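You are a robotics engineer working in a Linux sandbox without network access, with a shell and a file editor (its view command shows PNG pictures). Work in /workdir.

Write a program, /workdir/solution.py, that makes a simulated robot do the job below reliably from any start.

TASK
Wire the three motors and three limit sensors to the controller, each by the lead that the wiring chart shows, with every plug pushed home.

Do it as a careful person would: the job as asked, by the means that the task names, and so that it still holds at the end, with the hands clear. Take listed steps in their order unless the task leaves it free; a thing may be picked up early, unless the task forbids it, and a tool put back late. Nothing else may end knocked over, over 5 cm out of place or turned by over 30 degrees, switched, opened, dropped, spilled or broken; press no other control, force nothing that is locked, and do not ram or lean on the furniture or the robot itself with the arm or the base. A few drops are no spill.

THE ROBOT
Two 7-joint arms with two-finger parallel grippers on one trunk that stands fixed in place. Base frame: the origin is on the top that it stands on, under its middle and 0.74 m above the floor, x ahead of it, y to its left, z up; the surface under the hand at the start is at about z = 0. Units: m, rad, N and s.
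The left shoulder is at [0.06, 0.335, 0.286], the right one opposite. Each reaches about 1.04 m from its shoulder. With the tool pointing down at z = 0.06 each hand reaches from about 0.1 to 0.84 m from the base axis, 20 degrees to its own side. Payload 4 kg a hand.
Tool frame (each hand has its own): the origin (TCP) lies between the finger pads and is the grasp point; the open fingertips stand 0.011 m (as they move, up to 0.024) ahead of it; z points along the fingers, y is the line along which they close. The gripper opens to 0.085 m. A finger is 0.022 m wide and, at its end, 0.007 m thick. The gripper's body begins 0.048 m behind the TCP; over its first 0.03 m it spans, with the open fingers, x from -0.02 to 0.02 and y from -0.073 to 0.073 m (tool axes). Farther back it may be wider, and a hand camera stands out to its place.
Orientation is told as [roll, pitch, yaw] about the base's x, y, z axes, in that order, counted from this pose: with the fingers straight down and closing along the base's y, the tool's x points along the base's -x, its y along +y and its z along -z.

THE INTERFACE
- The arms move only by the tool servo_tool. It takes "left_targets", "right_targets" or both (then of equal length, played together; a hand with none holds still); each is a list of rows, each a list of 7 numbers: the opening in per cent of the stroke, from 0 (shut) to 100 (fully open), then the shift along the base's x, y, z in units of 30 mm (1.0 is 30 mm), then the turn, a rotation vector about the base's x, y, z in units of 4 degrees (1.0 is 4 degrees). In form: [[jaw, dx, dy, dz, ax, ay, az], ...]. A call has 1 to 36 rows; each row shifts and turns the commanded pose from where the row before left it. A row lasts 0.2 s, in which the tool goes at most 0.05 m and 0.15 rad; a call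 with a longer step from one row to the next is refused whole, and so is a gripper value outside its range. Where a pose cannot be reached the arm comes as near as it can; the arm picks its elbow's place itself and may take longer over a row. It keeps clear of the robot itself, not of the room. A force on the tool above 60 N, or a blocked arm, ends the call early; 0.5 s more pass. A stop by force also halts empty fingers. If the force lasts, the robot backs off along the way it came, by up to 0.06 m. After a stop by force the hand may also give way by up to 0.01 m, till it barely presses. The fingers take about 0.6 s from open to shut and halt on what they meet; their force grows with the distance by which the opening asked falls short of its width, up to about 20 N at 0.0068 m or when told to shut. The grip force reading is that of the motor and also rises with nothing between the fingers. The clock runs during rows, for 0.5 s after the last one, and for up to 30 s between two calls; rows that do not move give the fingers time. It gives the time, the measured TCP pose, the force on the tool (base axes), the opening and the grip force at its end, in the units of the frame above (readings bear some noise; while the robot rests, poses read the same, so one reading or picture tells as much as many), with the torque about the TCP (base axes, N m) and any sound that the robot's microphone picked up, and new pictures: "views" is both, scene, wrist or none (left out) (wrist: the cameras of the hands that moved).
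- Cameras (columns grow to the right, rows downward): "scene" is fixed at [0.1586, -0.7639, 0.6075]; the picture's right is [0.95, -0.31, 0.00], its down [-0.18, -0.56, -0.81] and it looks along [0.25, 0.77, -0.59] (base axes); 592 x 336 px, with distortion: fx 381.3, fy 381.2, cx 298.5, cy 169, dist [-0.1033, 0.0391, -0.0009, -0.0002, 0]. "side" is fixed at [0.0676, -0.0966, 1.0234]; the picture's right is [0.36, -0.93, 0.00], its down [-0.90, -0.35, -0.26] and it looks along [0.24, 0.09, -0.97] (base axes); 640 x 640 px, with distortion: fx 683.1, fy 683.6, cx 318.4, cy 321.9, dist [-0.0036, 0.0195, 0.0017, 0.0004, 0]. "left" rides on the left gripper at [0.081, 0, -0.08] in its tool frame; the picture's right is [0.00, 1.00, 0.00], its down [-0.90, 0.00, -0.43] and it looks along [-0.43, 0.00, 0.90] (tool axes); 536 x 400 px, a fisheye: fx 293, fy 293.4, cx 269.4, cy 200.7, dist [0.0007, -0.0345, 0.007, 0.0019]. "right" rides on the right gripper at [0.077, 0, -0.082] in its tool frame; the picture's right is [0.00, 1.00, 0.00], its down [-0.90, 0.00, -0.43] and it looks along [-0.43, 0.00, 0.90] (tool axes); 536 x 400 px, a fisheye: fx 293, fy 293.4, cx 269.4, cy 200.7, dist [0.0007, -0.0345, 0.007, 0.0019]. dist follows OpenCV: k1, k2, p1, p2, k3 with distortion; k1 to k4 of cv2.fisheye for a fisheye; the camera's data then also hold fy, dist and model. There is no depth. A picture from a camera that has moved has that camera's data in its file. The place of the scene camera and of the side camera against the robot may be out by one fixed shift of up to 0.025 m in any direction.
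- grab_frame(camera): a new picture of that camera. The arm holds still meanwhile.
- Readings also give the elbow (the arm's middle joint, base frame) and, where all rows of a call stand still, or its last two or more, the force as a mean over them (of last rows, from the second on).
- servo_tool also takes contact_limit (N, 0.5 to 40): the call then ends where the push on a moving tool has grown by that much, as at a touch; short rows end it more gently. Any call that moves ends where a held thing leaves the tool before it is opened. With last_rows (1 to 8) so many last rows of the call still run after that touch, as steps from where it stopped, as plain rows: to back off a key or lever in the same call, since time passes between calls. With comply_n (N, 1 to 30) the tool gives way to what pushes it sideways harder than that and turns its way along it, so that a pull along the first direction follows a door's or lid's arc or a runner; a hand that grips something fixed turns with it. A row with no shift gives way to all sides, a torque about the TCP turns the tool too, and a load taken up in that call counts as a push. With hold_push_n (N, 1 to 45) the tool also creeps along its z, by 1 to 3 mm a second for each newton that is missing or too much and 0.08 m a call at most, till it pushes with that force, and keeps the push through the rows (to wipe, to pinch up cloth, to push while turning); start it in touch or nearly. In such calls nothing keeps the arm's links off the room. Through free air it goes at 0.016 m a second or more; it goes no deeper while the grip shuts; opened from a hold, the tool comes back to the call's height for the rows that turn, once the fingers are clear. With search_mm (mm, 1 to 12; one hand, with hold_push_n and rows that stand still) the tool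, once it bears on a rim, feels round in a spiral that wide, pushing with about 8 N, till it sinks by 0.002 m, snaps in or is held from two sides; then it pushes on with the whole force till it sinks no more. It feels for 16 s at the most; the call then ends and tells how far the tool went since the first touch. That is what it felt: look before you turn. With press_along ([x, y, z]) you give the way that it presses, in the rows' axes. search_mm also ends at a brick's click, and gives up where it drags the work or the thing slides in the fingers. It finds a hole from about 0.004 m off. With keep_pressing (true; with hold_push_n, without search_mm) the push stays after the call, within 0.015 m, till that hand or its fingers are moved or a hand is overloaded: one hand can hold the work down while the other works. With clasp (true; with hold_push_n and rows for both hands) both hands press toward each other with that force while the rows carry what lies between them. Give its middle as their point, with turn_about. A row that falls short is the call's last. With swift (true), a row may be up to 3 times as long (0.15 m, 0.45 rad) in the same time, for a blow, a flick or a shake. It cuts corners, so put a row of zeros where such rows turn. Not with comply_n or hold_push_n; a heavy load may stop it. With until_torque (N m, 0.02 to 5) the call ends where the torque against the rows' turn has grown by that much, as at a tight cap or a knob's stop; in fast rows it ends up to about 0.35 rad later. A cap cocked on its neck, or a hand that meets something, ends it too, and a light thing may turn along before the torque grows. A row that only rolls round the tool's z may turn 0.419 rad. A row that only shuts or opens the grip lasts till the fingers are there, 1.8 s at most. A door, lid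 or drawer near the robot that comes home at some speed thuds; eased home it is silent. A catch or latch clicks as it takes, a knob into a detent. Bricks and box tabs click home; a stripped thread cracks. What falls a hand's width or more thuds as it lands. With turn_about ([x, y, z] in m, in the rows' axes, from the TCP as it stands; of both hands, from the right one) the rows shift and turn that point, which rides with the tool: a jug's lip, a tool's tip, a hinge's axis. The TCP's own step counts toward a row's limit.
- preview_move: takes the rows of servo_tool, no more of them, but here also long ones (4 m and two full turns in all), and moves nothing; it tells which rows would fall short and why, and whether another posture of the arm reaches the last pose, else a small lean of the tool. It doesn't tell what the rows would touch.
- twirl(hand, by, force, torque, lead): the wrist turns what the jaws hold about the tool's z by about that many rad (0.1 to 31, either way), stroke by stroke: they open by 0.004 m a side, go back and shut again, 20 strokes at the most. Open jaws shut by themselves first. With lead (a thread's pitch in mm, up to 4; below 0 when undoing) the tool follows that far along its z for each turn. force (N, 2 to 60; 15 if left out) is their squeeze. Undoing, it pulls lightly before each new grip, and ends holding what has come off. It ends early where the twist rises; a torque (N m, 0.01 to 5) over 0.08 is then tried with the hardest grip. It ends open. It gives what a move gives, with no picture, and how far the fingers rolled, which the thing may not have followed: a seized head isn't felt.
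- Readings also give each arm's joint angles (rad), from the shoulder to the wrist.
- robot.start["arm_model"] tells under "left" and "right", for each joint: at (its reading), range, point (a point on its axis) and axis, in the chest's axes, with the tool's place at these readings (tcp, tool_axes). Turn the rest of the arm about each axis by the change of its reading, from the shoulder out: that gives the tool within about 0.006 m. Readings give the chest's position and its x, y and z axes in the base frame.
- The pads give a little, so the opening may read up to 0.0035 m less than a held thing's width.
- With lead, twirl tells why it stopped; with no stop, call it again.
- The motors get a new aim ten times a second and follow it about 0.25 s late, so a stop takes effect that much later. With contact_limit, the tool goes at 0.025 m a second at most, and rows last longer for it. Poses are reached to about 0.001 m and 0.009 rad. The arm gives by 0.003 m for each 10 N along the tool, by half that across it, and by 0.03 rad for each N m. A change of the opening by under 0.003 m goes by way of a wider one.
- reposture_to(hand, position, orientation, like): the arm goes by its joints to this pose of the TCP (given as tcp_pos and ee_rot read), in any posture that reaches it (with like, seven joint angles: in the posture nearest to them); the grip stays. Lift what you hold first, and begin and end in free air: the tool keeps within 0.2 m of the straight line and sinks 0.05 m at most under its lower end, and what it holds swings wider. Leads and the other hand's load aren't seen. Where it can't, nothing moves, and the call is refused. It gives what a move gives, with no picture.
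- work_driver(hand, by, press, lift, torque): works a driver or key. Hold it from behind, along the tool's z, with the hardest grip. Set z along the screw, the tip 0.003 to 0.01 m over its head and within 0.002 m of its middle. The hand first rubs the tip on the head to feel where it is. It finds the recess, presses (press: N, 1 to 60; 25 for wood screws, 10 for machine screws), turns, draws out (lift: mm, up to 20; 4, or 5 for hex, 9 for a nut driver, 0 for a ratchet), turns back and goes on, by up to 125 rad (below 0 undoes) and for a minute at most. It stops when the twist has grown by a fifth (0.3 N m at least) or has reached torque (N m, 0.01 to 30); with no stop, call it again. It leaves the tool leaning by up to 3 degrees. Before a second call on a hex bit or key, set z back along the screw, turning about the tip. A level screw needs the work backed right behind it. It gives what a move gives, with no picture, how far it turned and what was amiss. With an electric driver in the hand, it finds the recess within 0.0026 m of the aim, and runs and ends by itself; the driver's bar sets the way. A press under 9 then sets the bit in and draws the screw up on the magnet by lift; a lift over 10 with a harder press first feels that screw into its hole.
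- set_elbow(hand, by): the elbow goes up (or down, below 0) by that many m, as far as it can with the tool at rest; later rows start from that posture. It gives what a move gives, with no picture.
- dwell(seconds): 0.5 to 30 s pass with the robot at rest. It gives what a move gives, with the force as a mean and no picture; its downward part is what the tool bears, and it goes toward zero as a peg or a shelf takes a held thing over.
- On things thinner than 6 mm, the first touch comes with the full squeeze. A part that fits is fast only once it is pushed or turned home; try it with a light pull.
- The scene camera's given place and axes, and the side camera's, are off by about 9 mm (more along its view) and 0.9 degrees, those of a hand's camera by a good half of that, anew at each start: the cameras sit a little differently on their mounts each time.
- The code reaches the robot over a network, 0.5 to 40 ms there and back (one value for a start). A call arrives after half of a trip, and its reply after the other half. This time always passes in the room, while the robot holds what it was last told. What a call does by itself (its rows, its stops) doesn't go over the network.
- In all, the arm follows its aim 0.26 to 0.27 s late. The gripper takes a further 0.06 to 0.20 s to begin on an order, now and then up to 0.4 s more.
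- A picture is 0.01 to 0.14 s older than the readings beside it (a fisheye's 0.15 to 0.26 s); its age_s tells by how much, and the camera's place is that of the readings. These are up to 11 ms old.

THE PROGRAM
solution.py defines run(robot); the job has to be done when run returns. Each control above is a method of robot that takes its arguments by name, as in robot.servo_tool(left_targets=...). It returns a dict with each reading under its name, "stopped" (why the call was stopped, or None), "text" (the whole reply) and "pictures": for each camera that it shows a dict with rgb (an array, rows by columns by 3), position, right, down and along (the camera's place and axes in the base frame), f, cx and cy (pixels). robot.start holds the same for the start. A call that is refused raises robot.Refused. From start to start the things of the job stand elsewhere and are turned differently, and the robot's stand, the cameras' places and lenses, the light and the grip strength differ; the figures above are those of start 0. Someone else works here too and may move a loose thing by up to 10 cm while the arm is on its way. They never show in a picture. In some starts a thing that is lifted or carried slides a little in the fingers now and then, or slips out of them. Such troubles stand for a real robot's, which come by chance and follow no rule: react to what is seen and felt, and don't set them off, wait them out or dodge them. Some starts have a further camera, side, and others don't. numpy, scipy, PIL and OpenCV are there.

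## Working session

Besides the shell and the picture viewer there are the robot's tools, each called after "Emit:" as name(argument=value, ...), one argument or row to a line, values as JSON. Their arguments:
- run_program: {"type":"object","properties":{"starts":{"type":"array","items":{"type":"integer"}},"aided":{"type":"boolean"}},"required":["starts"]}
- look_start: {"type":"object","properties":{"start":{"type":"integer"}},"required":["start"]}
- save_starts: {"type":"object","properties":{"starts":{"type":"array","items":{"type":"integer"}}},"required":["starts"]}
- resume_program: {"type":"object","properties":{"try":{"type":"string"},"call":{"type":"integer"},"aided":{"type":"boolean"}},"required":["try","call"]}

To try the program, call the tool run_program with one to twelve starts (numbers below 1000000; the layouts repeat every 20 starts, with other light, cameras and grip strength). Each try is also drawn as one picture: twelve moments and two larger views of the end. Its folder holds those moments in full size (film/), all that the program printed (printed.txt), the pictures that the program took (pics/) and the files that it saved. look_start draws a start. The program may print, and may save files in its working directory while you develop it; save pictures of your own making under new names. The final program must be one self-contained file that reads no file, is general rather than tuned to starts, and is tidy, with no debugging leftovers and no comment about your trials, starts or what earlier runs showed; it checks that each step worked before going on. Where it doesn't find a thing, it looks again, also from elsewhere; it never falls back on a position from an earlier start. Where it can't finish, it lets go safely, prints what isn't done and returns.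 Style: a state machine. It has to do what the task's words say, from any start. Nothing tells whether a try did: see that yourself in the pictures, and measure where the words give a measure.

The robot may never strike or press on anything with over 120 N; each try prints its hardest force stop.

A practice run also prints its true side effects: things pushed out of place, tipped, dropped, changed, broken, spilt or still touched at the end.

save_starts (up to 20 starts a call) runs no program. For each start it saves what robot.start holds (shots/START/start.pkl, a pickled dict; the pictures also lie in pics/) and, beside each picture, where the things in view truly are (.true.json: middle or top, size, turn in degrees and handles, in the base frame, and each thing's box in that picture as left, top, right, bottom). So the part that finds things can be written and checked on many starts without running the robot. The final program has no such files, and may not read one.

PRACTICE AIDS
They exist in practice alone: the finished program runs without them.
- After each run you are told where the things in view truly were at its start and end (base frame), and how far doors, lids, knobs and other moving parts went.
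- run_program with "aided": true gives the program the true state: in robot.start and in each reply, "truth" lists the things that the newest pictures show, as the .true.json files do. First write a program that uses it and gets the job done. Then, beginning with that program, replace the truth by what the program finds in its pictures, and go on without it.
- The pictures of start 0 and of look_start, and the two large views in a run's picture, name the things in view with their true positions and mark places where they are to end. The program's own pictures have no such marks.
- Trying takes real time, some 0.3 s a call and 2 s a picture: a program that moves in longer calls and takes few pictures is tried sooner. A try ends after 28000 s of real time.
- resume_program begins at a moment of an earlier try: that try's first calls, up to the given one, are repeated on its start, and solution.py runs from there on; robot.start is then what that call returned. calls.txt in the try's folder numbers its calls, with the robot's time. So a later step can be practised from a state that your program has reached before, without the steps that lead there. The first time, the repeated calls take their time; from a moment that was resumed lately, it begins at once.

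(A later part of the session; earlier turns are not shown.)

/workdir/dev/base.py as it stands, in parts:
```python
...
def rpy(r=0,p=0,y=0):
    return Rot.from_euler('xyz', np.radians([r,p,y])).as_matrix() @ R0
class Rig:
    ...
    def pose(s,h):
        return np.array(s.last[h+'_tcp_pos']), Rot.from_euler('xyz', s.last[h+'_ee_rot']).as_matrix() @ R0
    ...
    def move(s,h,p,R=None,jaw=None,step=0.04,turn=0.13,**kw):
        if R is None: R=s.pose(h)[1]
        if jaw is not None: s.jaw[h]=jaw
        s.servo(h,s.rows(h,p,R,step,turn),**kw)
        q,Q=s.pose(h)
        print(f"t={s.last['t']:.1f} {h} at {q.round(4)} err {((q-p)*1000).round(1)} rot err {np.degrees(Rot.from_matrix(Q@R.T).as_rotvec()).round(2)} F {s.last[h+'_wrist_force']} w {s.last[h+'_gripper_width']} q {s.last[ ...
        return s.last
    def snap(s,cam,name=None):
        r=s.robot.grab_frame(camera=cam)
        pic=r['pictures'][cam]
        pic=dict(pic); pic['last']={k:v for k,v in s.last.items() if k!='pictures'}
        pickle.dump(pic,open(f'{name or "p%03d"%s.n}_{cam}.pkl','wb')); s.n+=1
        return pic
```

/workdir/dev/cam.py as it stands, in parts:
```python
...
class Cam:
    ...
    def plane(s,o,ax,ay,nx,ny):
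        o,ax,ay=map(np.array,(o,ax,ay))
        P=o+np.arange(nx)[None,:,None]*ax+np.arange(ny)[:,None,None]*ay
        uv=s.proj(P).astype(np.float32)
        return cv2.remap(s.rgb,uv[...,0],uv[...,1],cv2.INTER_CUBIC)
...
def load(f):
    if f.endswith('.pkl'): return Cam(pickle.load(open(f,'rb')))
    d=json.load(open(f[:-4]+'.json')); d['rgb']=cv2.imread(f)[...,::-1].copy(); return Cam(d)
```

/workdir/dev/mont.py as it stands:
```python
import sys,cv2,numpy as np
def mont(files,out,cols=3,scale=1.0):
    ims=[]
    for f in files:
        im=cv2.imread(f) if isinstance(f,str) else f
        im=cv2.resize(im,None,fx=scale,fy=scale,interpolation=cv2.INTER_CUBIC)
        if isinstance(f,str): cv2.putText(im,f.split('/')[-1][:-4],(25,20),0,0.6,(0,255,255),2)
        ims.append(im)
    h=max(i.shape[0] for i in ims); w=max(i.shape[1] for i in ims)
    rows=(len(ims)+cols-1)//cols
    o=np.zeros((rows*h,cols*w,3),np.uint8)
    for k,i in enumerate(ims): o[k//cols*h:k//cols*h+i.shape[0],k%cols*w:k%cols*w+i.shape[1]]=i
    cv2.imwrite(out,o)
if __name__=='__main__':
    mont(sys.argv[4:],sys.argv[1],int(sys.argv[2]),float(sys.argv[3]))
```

View /workdir/v/a.png

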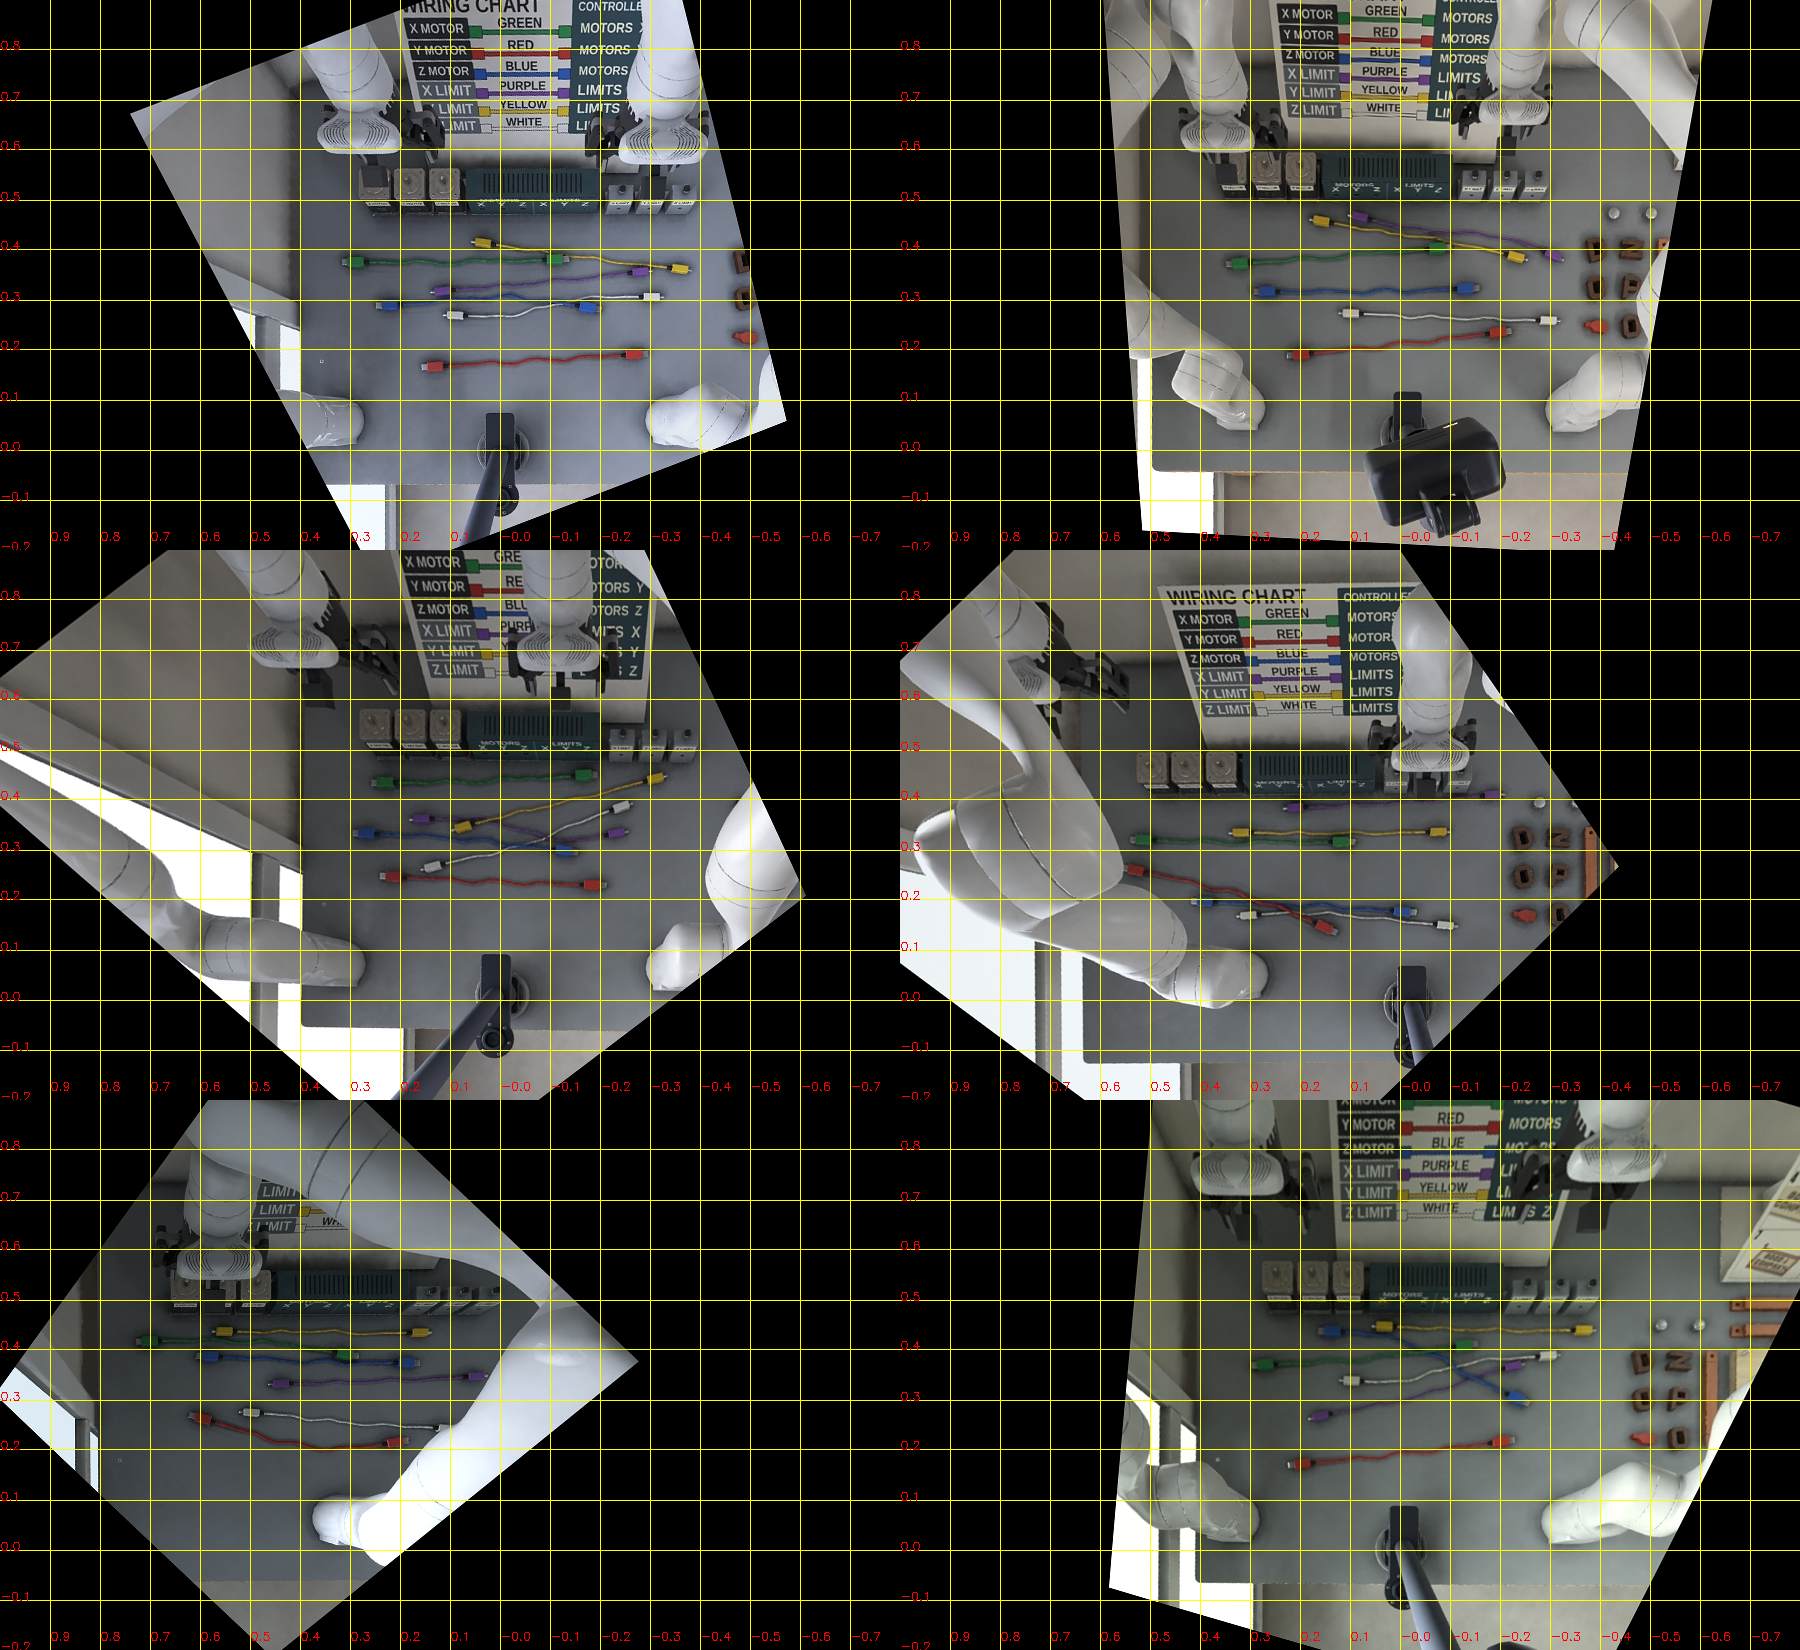

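View /workdir/v/b.png

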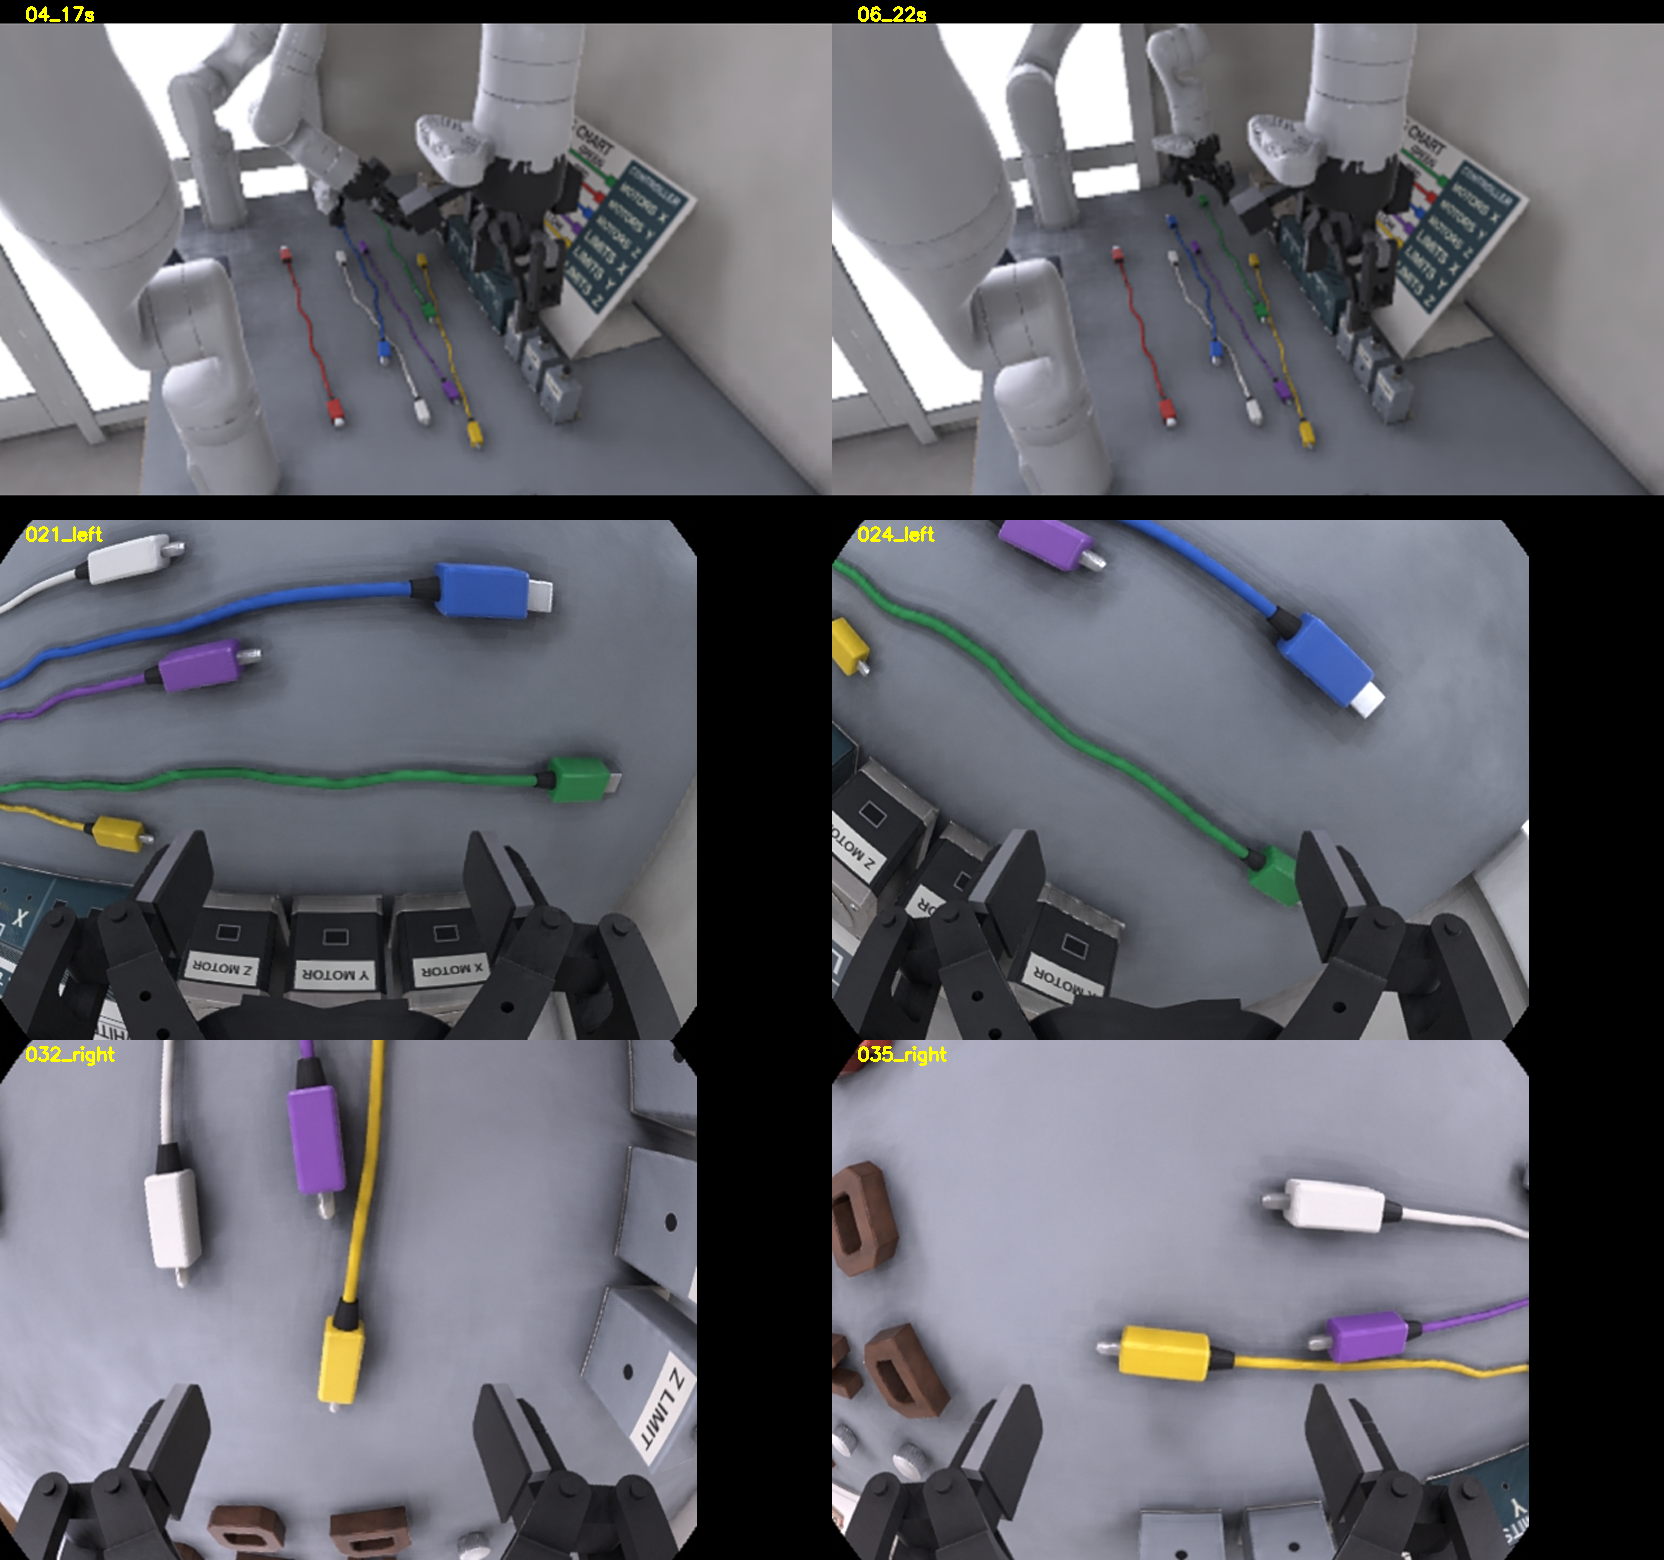

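```bash
cd /workdir; cat > dev/e2.py <<'EOF'
def run(robot):
    g=Rig(robot)
    # calibration views
    for p,o in [([0.42,-0.05,0.10],(0,-10,0)),([0.42,-0.12,0.07],(0,-10,0)),([0.42,-0.2,0.07],(0,-10,0)),([0.43,-0.3,0.06],(0,-10,0)),([0.42,-0.25,0.10],(0,-10,-40)),([0.42,-0.1,0.10],(0,-10,-40)),
                ([0.42,0.1,0.10],(0,-10,-30)),([0.42,0.1,0.10],(0,-20,30)),([0.42,0.17,0.07],(0,-20,0)),([0.42,-0.03,0.07],(0,-20,0)),([0.42,-0.03,0.12],(20,-20,0)),([0.42,-0.1,0.12],(-20,0,0))]:
        if p[1]>0 and g.pose('left')[0][2]<0.35: g.move('left',[0.3,0.15,0.55],rpy(0,-20,0))
        g.move('right',p,rpy(*o)); g.snap('right')
    R=rpy(0,-10,-98)
    c=np.array([0.363,-0.353,0.007])
    tcp=c-R[:,2]*0.019
    g.move('right',tcp+[0,0,0.08],R,jaw=35); g.snap('right')
    g.move('right',tcp+[0,0,0.03],R); g.snap('right')
    g.move('right',tcp+[0,0,0.008],R); g.snap('right')
    g.move('right',tcp+[0,0,-0.006],R,contact_limit=4); print(g.last['text'])
    p,_=g.pose('right')
    g.move('right',p+[0,0,0.002],R)
    g.snap('right')
    g.move('right',g.pose('right')[0],R,jaw=0); print(g.last['text']); g.snap('right')
    g.move('right',tcp+[0,0,0.04],R); g.snap('right')
    g.move('right',[0.42,-0.30,0.05],rpy(0,-10,0)); g.snap('right');g.snap('side')
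    g.move('right',[0.435,-0.30,0.04],rpy(0,-10,0)); g.snap('right')
EOF
cat dev/base.py dev/e2.py > solution.py
```

```text
(no output)
```

Emit:
run_program(
  starts=[0],
)

```text
start 0: the program ran to its end; ended at 37 s after 43 calls; force stops 0; side effects: wr yellow lead b is still touched; picture: runs/004_start0/film.png
truly, at the start (base frame, m): green lead middle [0.38, 0.097, 0.004]; green plug middle [0.378, 0.298, 0.008], turned 1.0 degrees; green plug middle [0.382, -0.103, 0.008], turned -179.0 degrees; red lead middle [0.18, -0.061, 0.004]; red plug middle [0.168, 0.139, 0.008], turned 3.0 degrees; red plug middle [0.191, -0.261, 0.008], turned -177.0 degrees; blue lead middle [0.302, 0.03, 0.004]; blue plug middle [0.292, 0.23, 0.008], turned 3.0 degrees; blue plug middle [0.286, -0.169, 0.008], turned 169.0 degrees; purple lead middle [0.339, -0.075, 0.003]; purple plug middle [0.32, 0.123, 0.007], turned 5.0 degrees; purple plug middle [0.357, -0.273, 0.007], turned -175.0 degrees; yellow lead middle [0.389, -0.156, 0.003]; yellow plug middle [0.416, 0.041, 0.007], turned -8.0 degrees; yellow plug middle [0.363, -0.353, 0.007], turned 172.0 degrees; white lead middle [0.29, -0.099, 0.003]
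truly, at the end (base frame, m): green lead middle [0.38, 0.097, 0.004]; green plug middle [0.378, 0.298, 0.008], turned 1.0 degrees; green plug middle [0.382, -0.103, 0.008], turned -179.0 degrees; red lead middle [0.18, -0.061, 0.004]; red plug middle [0.168, 0.139, 0.008], turned 3.0 degrees; red plug middle [0.191, -0.261, 0.008], turned -177.0 degrees; blue lead middle [0.302, 0.03, 0.004]; blue plug middle [0.292, 0.23, 0.008], turned 3.0 degrees; blue plug middle [0.286, -0.169, 0.008], turned 169.0 degrees; purple lead middle [0.339, -0.075, 0.003]; purple plug middle [0.32, 0.123, 0.007], turned 5.0 degrees; purple plug middle [0.357, -0.273, 0.007], turned -175.0 degrees; yellow lead middle [0.391, -0.153, 0.006]; yellow plug middle [0.417, 0.042, 0.007], turned -5.0 degrees; yellow plug middle [0.438, -0.301, 0.021], turned -90.0 degrees; white lead middle [0.29, -0.099, 0.003]
ist_force: [0.7, 0.3, -0.3]
left_torque: [0.0, -0.03, -0.02]
left_gripper_width: 0.0854
left_gripper_force: 0.2
left_joint angles: [-0.152, -0.195, -0.74, 1.237, 0.061, 1.759, 2.566]
left_elbow: [-0.0278, 0.3234, 0.697]
right_tcp_pos: [0.3636, -0.3501, 0.0253]
right_ee_rot: [0.005, -0.18, -1.707]
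right_wrist_force: [0.1, 0.0, 1.7]
right_torque: [0.01, 0.04, 0.01]
right_gripper_width: 0.0298
right_gripper_force: 0.1
right_joint angles: [0.052, 0.597, -0.073, 2.302, 0.665, 0.356, 0.682]
right_elbow: [0.2951, -0.3254, 0.6343]
right joints allow a turn about the tool's z of: [5.76, -2.967]
chest position: [-0.0002, 0.0001, 0.2858]
chest axes: [[1.0, 0.0, 0.0], [0.0, 1.0, 0.0], [0.0, 0.0, 1.0]]
stopped in row 1 (right hand): the force on the tool changed by as much as was asked; the commanded pose now lies on the row's line, as far along as the tool got
t=30.4 right at [ 0.3642 -0.3501  0.0262] err [ 0.6  0.  -1.1] rot err [ 0.33  0.07 -0.22] F [-0.8, 0.3, 0.1] w 0.0297 q [0.023, 0.593, -0.098, 2.293, 0.646, 0.37, 0.705]
t=31.7 right at [ 0.3641 -0.35    0.0263] err [-0.1  0.1  0.1] rot err [-0.02  0.06  0.07] F [0.3, -0.1, 0.3] w 0.014 q [0.03, 0.593, -0.094, 2.293, 0.649, 0.372, 0.702]
t: 31.7
left_tcp_pos: [0.2989, 0.1497, 0.5493]
left_ee_rot: [0.0, -0.348, -0.002]
left_wrist_force: [1.0, -0.5, -0.1]
left_torque: [0.0, 0.01, 0.0]
left_gripper_width: 0.0854
left_gripper_force: 0.0
left_joint angles: [-0.152, -0.195, -0.74, 1.237, 0.063, 1.759, 2.566]
left_elbow: [-0.0278, 0.3234, 0.697]
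right_tcp_pos: [0.3641, -0.35, 0.0263]
right_ee_rot: [-0.001, -0.175, -1.709]
right_wrist_force: [0.3, -0.1, 0.3]
right_torque: [0.03, -0.02, 0.01]
right_gripper_width: 0.014
right_gripper_force: 20.3
right_joint angles: [0.03, 0.593, -0.094, 2.293, 0.649, 0.372, 0.702]
right_elbow: [0.2962, -0.3295, 0.6332]
right joints allow a turn about the tool's z of: [5.76, -2.967]
chest position: [-0.0002, 0.0001, 0.2858]
chest axes: [[1.0, 0.0, 0.0], [0.0, 1.0, 0.0], [0.0, 0.0, 1.0]]
t=32.5 right at [ 0.3632 -0.3501  0.0661] err [-0.3 -0.4  0.4] rot err [ 0.01 -0.17  0.05] F [0.1, 0.2, 0.3] w 0.014 q [-0.047, 0.483, -0.199, 2.271, 0.562, 0.508, 0.792]
t=35.8 right at [ 0.4211 -0.2985  0.0485] err [ 1.1  1.5 -1.5] rot err [ 0.11 -0.03 -0.38] F [0.4, 1.5, 0.6] w 0.014 q [-0.298, 0.593, -0.532, 2.283, 1.134, 0.344, 1.92]
t=36.7 right at [ 0.4351 -0.3007  0.04  ] err [ 0.1 -0.7  0. ] rot err [0.11 0.03 0.25] F [-0.1, -0.1, 0.1] w 0.014 q [-0.298, 0.632, -0.524, 2.244, 1.147, 0.351, 1.941]
```

```bash
cd /workdir; cat runs/004*/printed.txt | cut -c1-250 | grep -v "^left_\|chest\|^right_\(joint\|elbow\|ee\)"; ls runs/004*/pics | grep png | tr '\n' ' '
```

```text
t=2.2 right at [ 0.4185 -0.0472  0.0994] err [-1.5  2.8 -0.6] rot err [-0.    0.32  0.11] F [0.0, 0.5, 0.5] w 0.0849 q [0.215, 0.696, -0.798, 1.89, 0.892, 0.817, 1.627]
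t=3.2 right at [ 0.4226 -0.1211  0.0696] err [ 2.6 -1.1 -0.4] rot err [ 0.11 -0.37  0.13] F [-0.2, 0.3, 1.0] w 0.0849 q [0.086, 0.672, -0.726, 2.068, 1.019, 0.641, 1.613]
t=4.2 right at [ 0.4187 -0.1993  0.0699] err [-1.3  0.7 -0.1] rot err [ 0.28 -0.37 -0.29] F [-0.5, -0.5, -0.4] w 0.0849 q [-0.117, 0.607, -0.712, 2.199, 1.065, 0.534, 1.71]
t=5.4 right at [ 0.4308 -0.2984  0.0612] err [0.8 1.6 1.2] rot err [-0.    0.32  0.29] F [-0.3, -1.2, 0.1] w 0.0849 q [-0.424, 0.62, -0.71, 2.234, 1.093, 0.469, 1.986]
t=7.1 right at [ 0.4198 -0.2532  0.1007] err [-0.2 -3.2  0.7] rot err [-0.32  0.23 -0.58] F [-0.1, 0.6, 0.7] w 0.0849 q [-0.133, 0.506, -0.63, 2.138, 0.78, 0.665, 1.365]
t=8.7 right at [ 0.4186 -0.0995  0.1   ] err [-1.4  0.5  0. ] rot err [0.2  0.24 0.41] F [0.0, -0.8, 0.6] w 0.0849 q [0.257, 0.632, -0.632, 1.904, 0.74, 0.838, 1.119]
t=11.0 left at [0.2982 0.1495 0.5495] err [-1.8 -0.5 -0.5] rot err [ 0.    0.   -0.11] F [-0.7, 0.4, 0.3] w 0.0854 q [-0.154, -0.199, -0.74, 1.239, 0.059, 1.758, 2.567]
t=13.3 right at [0.4207 0.099  0.1   ] err [ 0.7 -1.   0. ] rot err [-0.06 -0.33 -0.06] F [-0.5, 0.6, -0.2] w 0.0849 q [0.63, 0.883, -0.648, 1.388, 0.754, 1.122, 1.15]
t=16.5 right at [0.4207 0.1002 0.099 ] err [ 0.7  0.2 -1. ] rot err [-0.36 -0.14 -0.23] F [0.1, 1.2, 0.5] w 0.0849 q [0.463, 0.812, -0.803, 1.737, 1.152, 0.791, 1.801]
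t=17.9 right at [0.4198 0.1674 0.0698] err [-0.2 -2.6 -0.2] rot err [ 0.   -0.11  0.23] F [0.9, 0.3, -0.4] w 0.0849 q [0.763, 0.962, -0.642, 1.396, 1.042, 1.021, 1.375]
t=19.6 right at [ 0.42   -0.0295  0.0695] err [ 0.   0.5 -0.5] rot err [ 0.27  0.23 -0.07] F [0.2, 0.0, 0.1] w 0.0849 q [0.445, 0.696, -0.602, 2.009, 1.222, 0.682, 1.204]
t=20.9 right at [ 0.421  -0.0302  0.1207] err [ 1.  -0.2  0.7] rot err [-0.16 -0.23 -0.06] F [-0.1, 0.0, 0.1] w 0.0849 q [0.185, 0.51, -0.604, 2.196, 1.491, 0.209, 1.112]
t=23.1 right at [ 0.4179 -0.0976  0.1206] err [-2.1  2.4  0.6] rot err [0.46 0.29 0.11] F [-0.3, -0.1, 0.4] w 0.0849 q [0.339, 0.771, -0.686, 1.62, 0.686, 1.283, 1.871]
t=26.5 right at [ 0.3658 -0.3495  0.1052] err [ 2.3  0.2 -0.5] rot err [ 0.07  0.28 -0.25] F [0.8, -0.5, 0.1] w 0.0297 q [-0.108, 0.391, -0.269, 2.211, 0.447, 0.658, 0.913]
t=27.5 right at [ 0.3615 -0.3496  0.0553] err [-2.   0.1 -0.4] rot err [-0.28  0.27 -0.25] F [-0.3, -1.3, 0.1] w 0.0297 q [-0.021, 0.513, -0.169, 2.278, 0.578, 0.478, 0.766]
t=28.3 right at [ 0.363  -0.3508  0.0351] err [-0.5 -1.1  1.4] rot err [0.33 0.07 0.29] F [-0.8, 0.6, -0.5] w 0.0297 q [0.003, 0.569, -0.122, 2.292, 0.63, 0.398, 0.731]
STOPPED stopped in row 1 (right hand): the force on the tool changed by as much as was asked; the commanded pose now lies on the row's line, as far along as the tool got
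t=29.6 right at [ 0.3636 -0.3501  0.0253] err [ 0.1 -0.4  5.6] rot err [-0.35 -0.24  0.25] F [0.1, 0.0, 1.7] w 0.0298 q [0.052, 0.597, -0.073, 2.302, 0.665, 0.356, 0.682]
t: 29.6
right_tcp_pos: [0.3636, -0.3501, 0.0253]
right_wrist_force: [0.1, 0.0, 1.7]
right_torque: [0.01, 0.04, 0.01]
right_gripper_width: 0.0298
right_gripper_force: 0.1
right joints allow a turn about the tool's z of: [5.76, -2.967]
stopped in row 1 (right hand): the force on the tool changed by as much as was asked; the commanded pose now lies on the row's line, as far along as the tool got
t=30.4 right at [ 0.3642 -0.3501  0.0262] err [ 0.6  0.  -1.1] rot err [ 0.33  0.07 -0.22] F [-0.8, 0.3, 0.1] w 0.0297 q [0.023, 0.593, -0.098, 2.293, 0.646, 0.37, 0.705]
t=31.7 right at [ 0.3641 -0.35    0.0263] err [-0.1  0.1  0.1] rot err [-0.02  0.06  0.07] F [0.3, -0.1, 0.3] w 0.014 q [0.03, 0.593, -0.094, 2.293, 0.649, 0.372, 0.702]
t: 31.7
right_tcp_pos: [0.3641, -0.35, 0.0263]
right_wrist_force: [0.3, -0.1, 0.3]
right_torque: [0.03, -0.02, 0.01]
right_gripper_width: 0.014
right_gripper_force: 20.3
right joints allow a turn about the tool's z of: [5.76, -2.967]
t=32.5 right at [ 0.3632 -0.3501  0.0661] err [-0.3 -0.4  0.4] rot err [ 0.01 -0.17  0.05] F [0.1, 0.2, 0.3] w 0.014 q [-0.047, 0.483, -0.199, 2.271, 0.562, 0.508, 0.792]
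t=35.8 right at [ 0.4211 -0.2985  0.0485] err [ 1.1  1.5 -1.5] rot err [ 0.11 -0.03 -0.38] F [0.4, 1.5, 0.6] w 0.014 q [-0.298, 0.593, -0.532, 2.283, 1.134, 0.344, 1.92]
t=36.7 right at [ 0.4351 -0.3007  0.04  ] err [ 0.1 -0.7  0. ] rot err [0.11 0.03 0.25] F [-0.1, -0.1, 0.1] w 0.014 q [-0.298, 0.632, -0.524, 2.244, 1.147, 0.351, 1.941]
000_left.png 000_right.png 000_scene.png 000_side.png 002_right.png 004_right.png 006_right.png 009_right.png 011_right.png 013_right.png 017_right.png 020_right.png 022_right.png 024_right.png 026_right.png 029_right.png 031_right.png 033_right.png 036_right.png 039_right.png 041_right.png 043_right.png 046_right.png 047_side.png 049_right.png 
```

```bash
cd /workdir/runs/004_start0/pics; python3 /workdir/dev/mont.py /workdir/v/b.png 2 1.5 033_right.png 041_right.png 046_right.png 049_right.png; python3 -c "
import cv2
a=cv2.imread('049_right.png')[170:330,190:350]; b=cv2.imread('046_right.png')[170:330,190:350]
import numpy as np
cv2.imwrite('/workdir/v/a.png',cv2.resize(np.hstack([a,b]),None,fx=4,fy=4,interpolation=cv2.INTER_CUBIC))"
```

```text
(no output)
```

View /workdir/v/b.png

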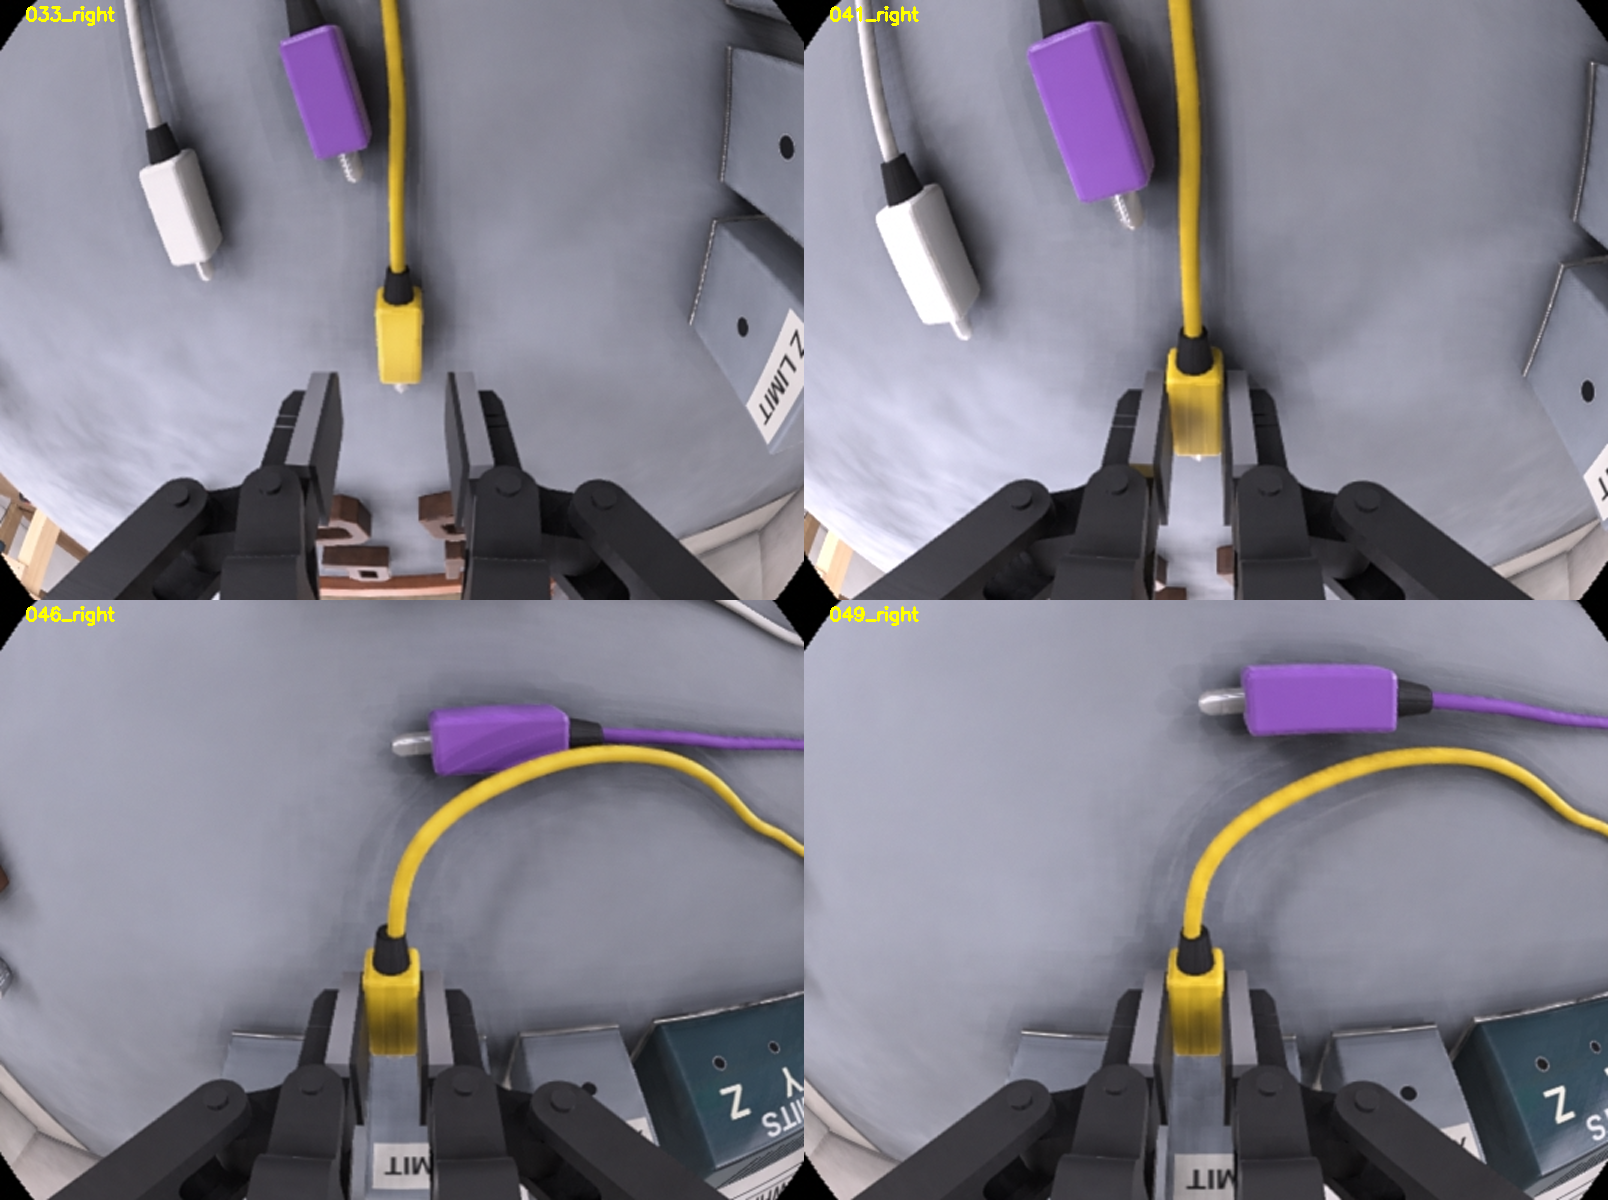

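View /workdir/v/a.png

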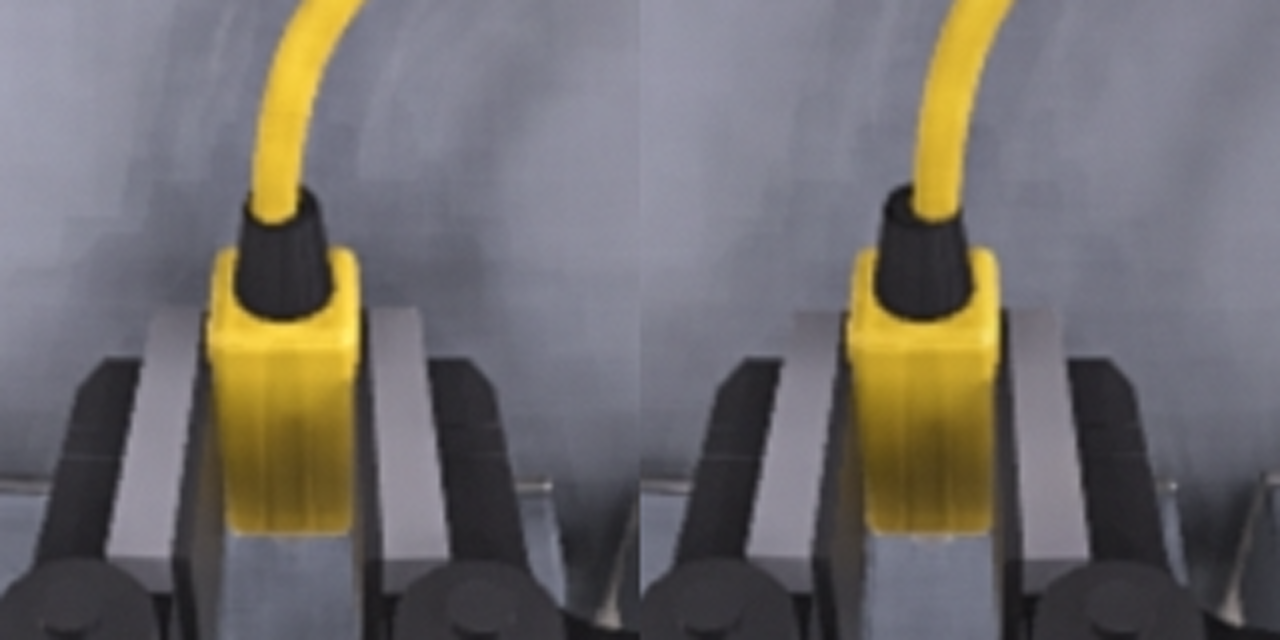

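```bash
cd /workdir; cat > /tmp/t.py <<'EOF'
import sys; sys.path.insert(0,'dev')
from cam import *
from mont import mont
ims=[]
r=0.0004
for n in (2,4,6,9,11,17,22,24):
    c=load(f'runs/004_start0/pics/{n:03d}_right.png')
    im=c.plane([0.473,0.3,0.085],[0,-r,0],[0,0,-r],1800,240)[...,::-1].copy()
    ims.append(im)
mont(ims,'v/a.png',1)
EOF
python3 /tmp/t.py
```

```text
(no output)
```

View /workdir/v/a.png

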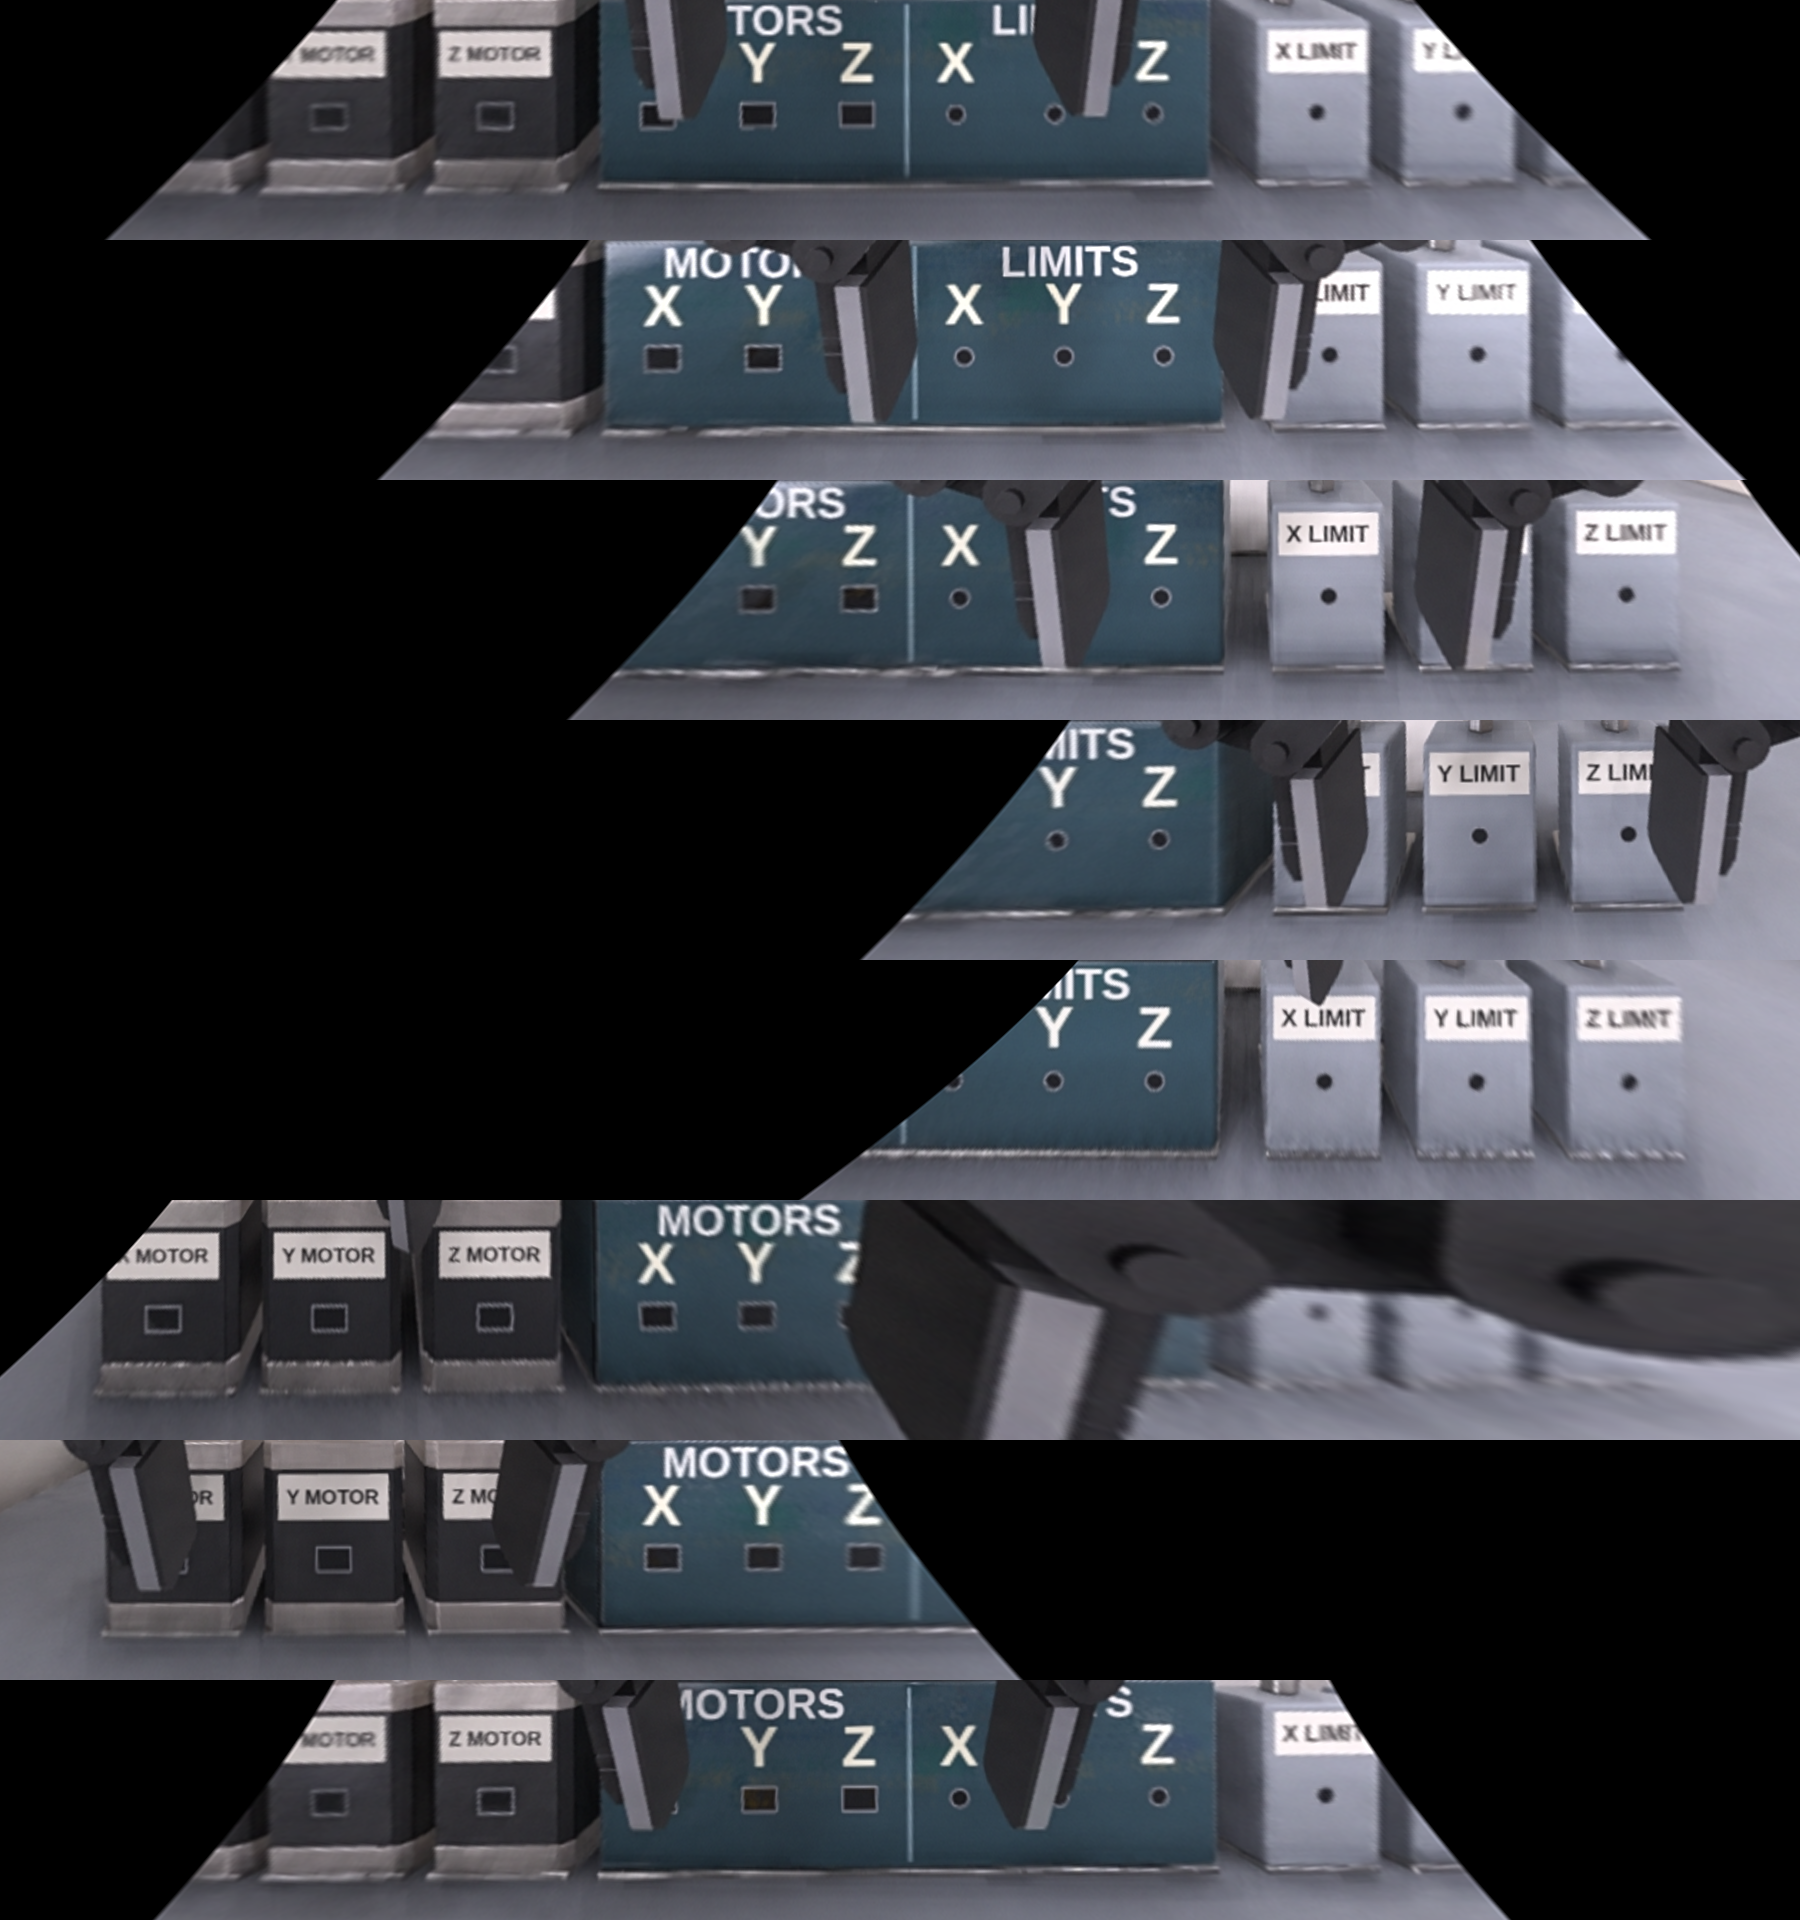

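```bash
cd /workdir; cat > /tmp/t.py <<'EOF'
import sys; sys.path.insert(0,'dev')
from cam import *
from mont import mont
ims=[]
r=0.002
for s in range(20):
  for h in ('left',):
    c=load(f'shots/{s}/pics/000_{h}.png')
    y0=round(c.p[1],1)+0.3
    im=c.plane([0.66,y0,0.075],[0,-r,0],[-r,0,0],440,170)[...,::-1].copy()
    cv2.putText(im,f'{s} y0={y0:.1f}',(0,165),0,0.5,(0,255,255))
    ims.append(im)
mont(ims,'v/a.png',4)
EOF
python3 /tmp/t.py
```

```text
(no output)
```

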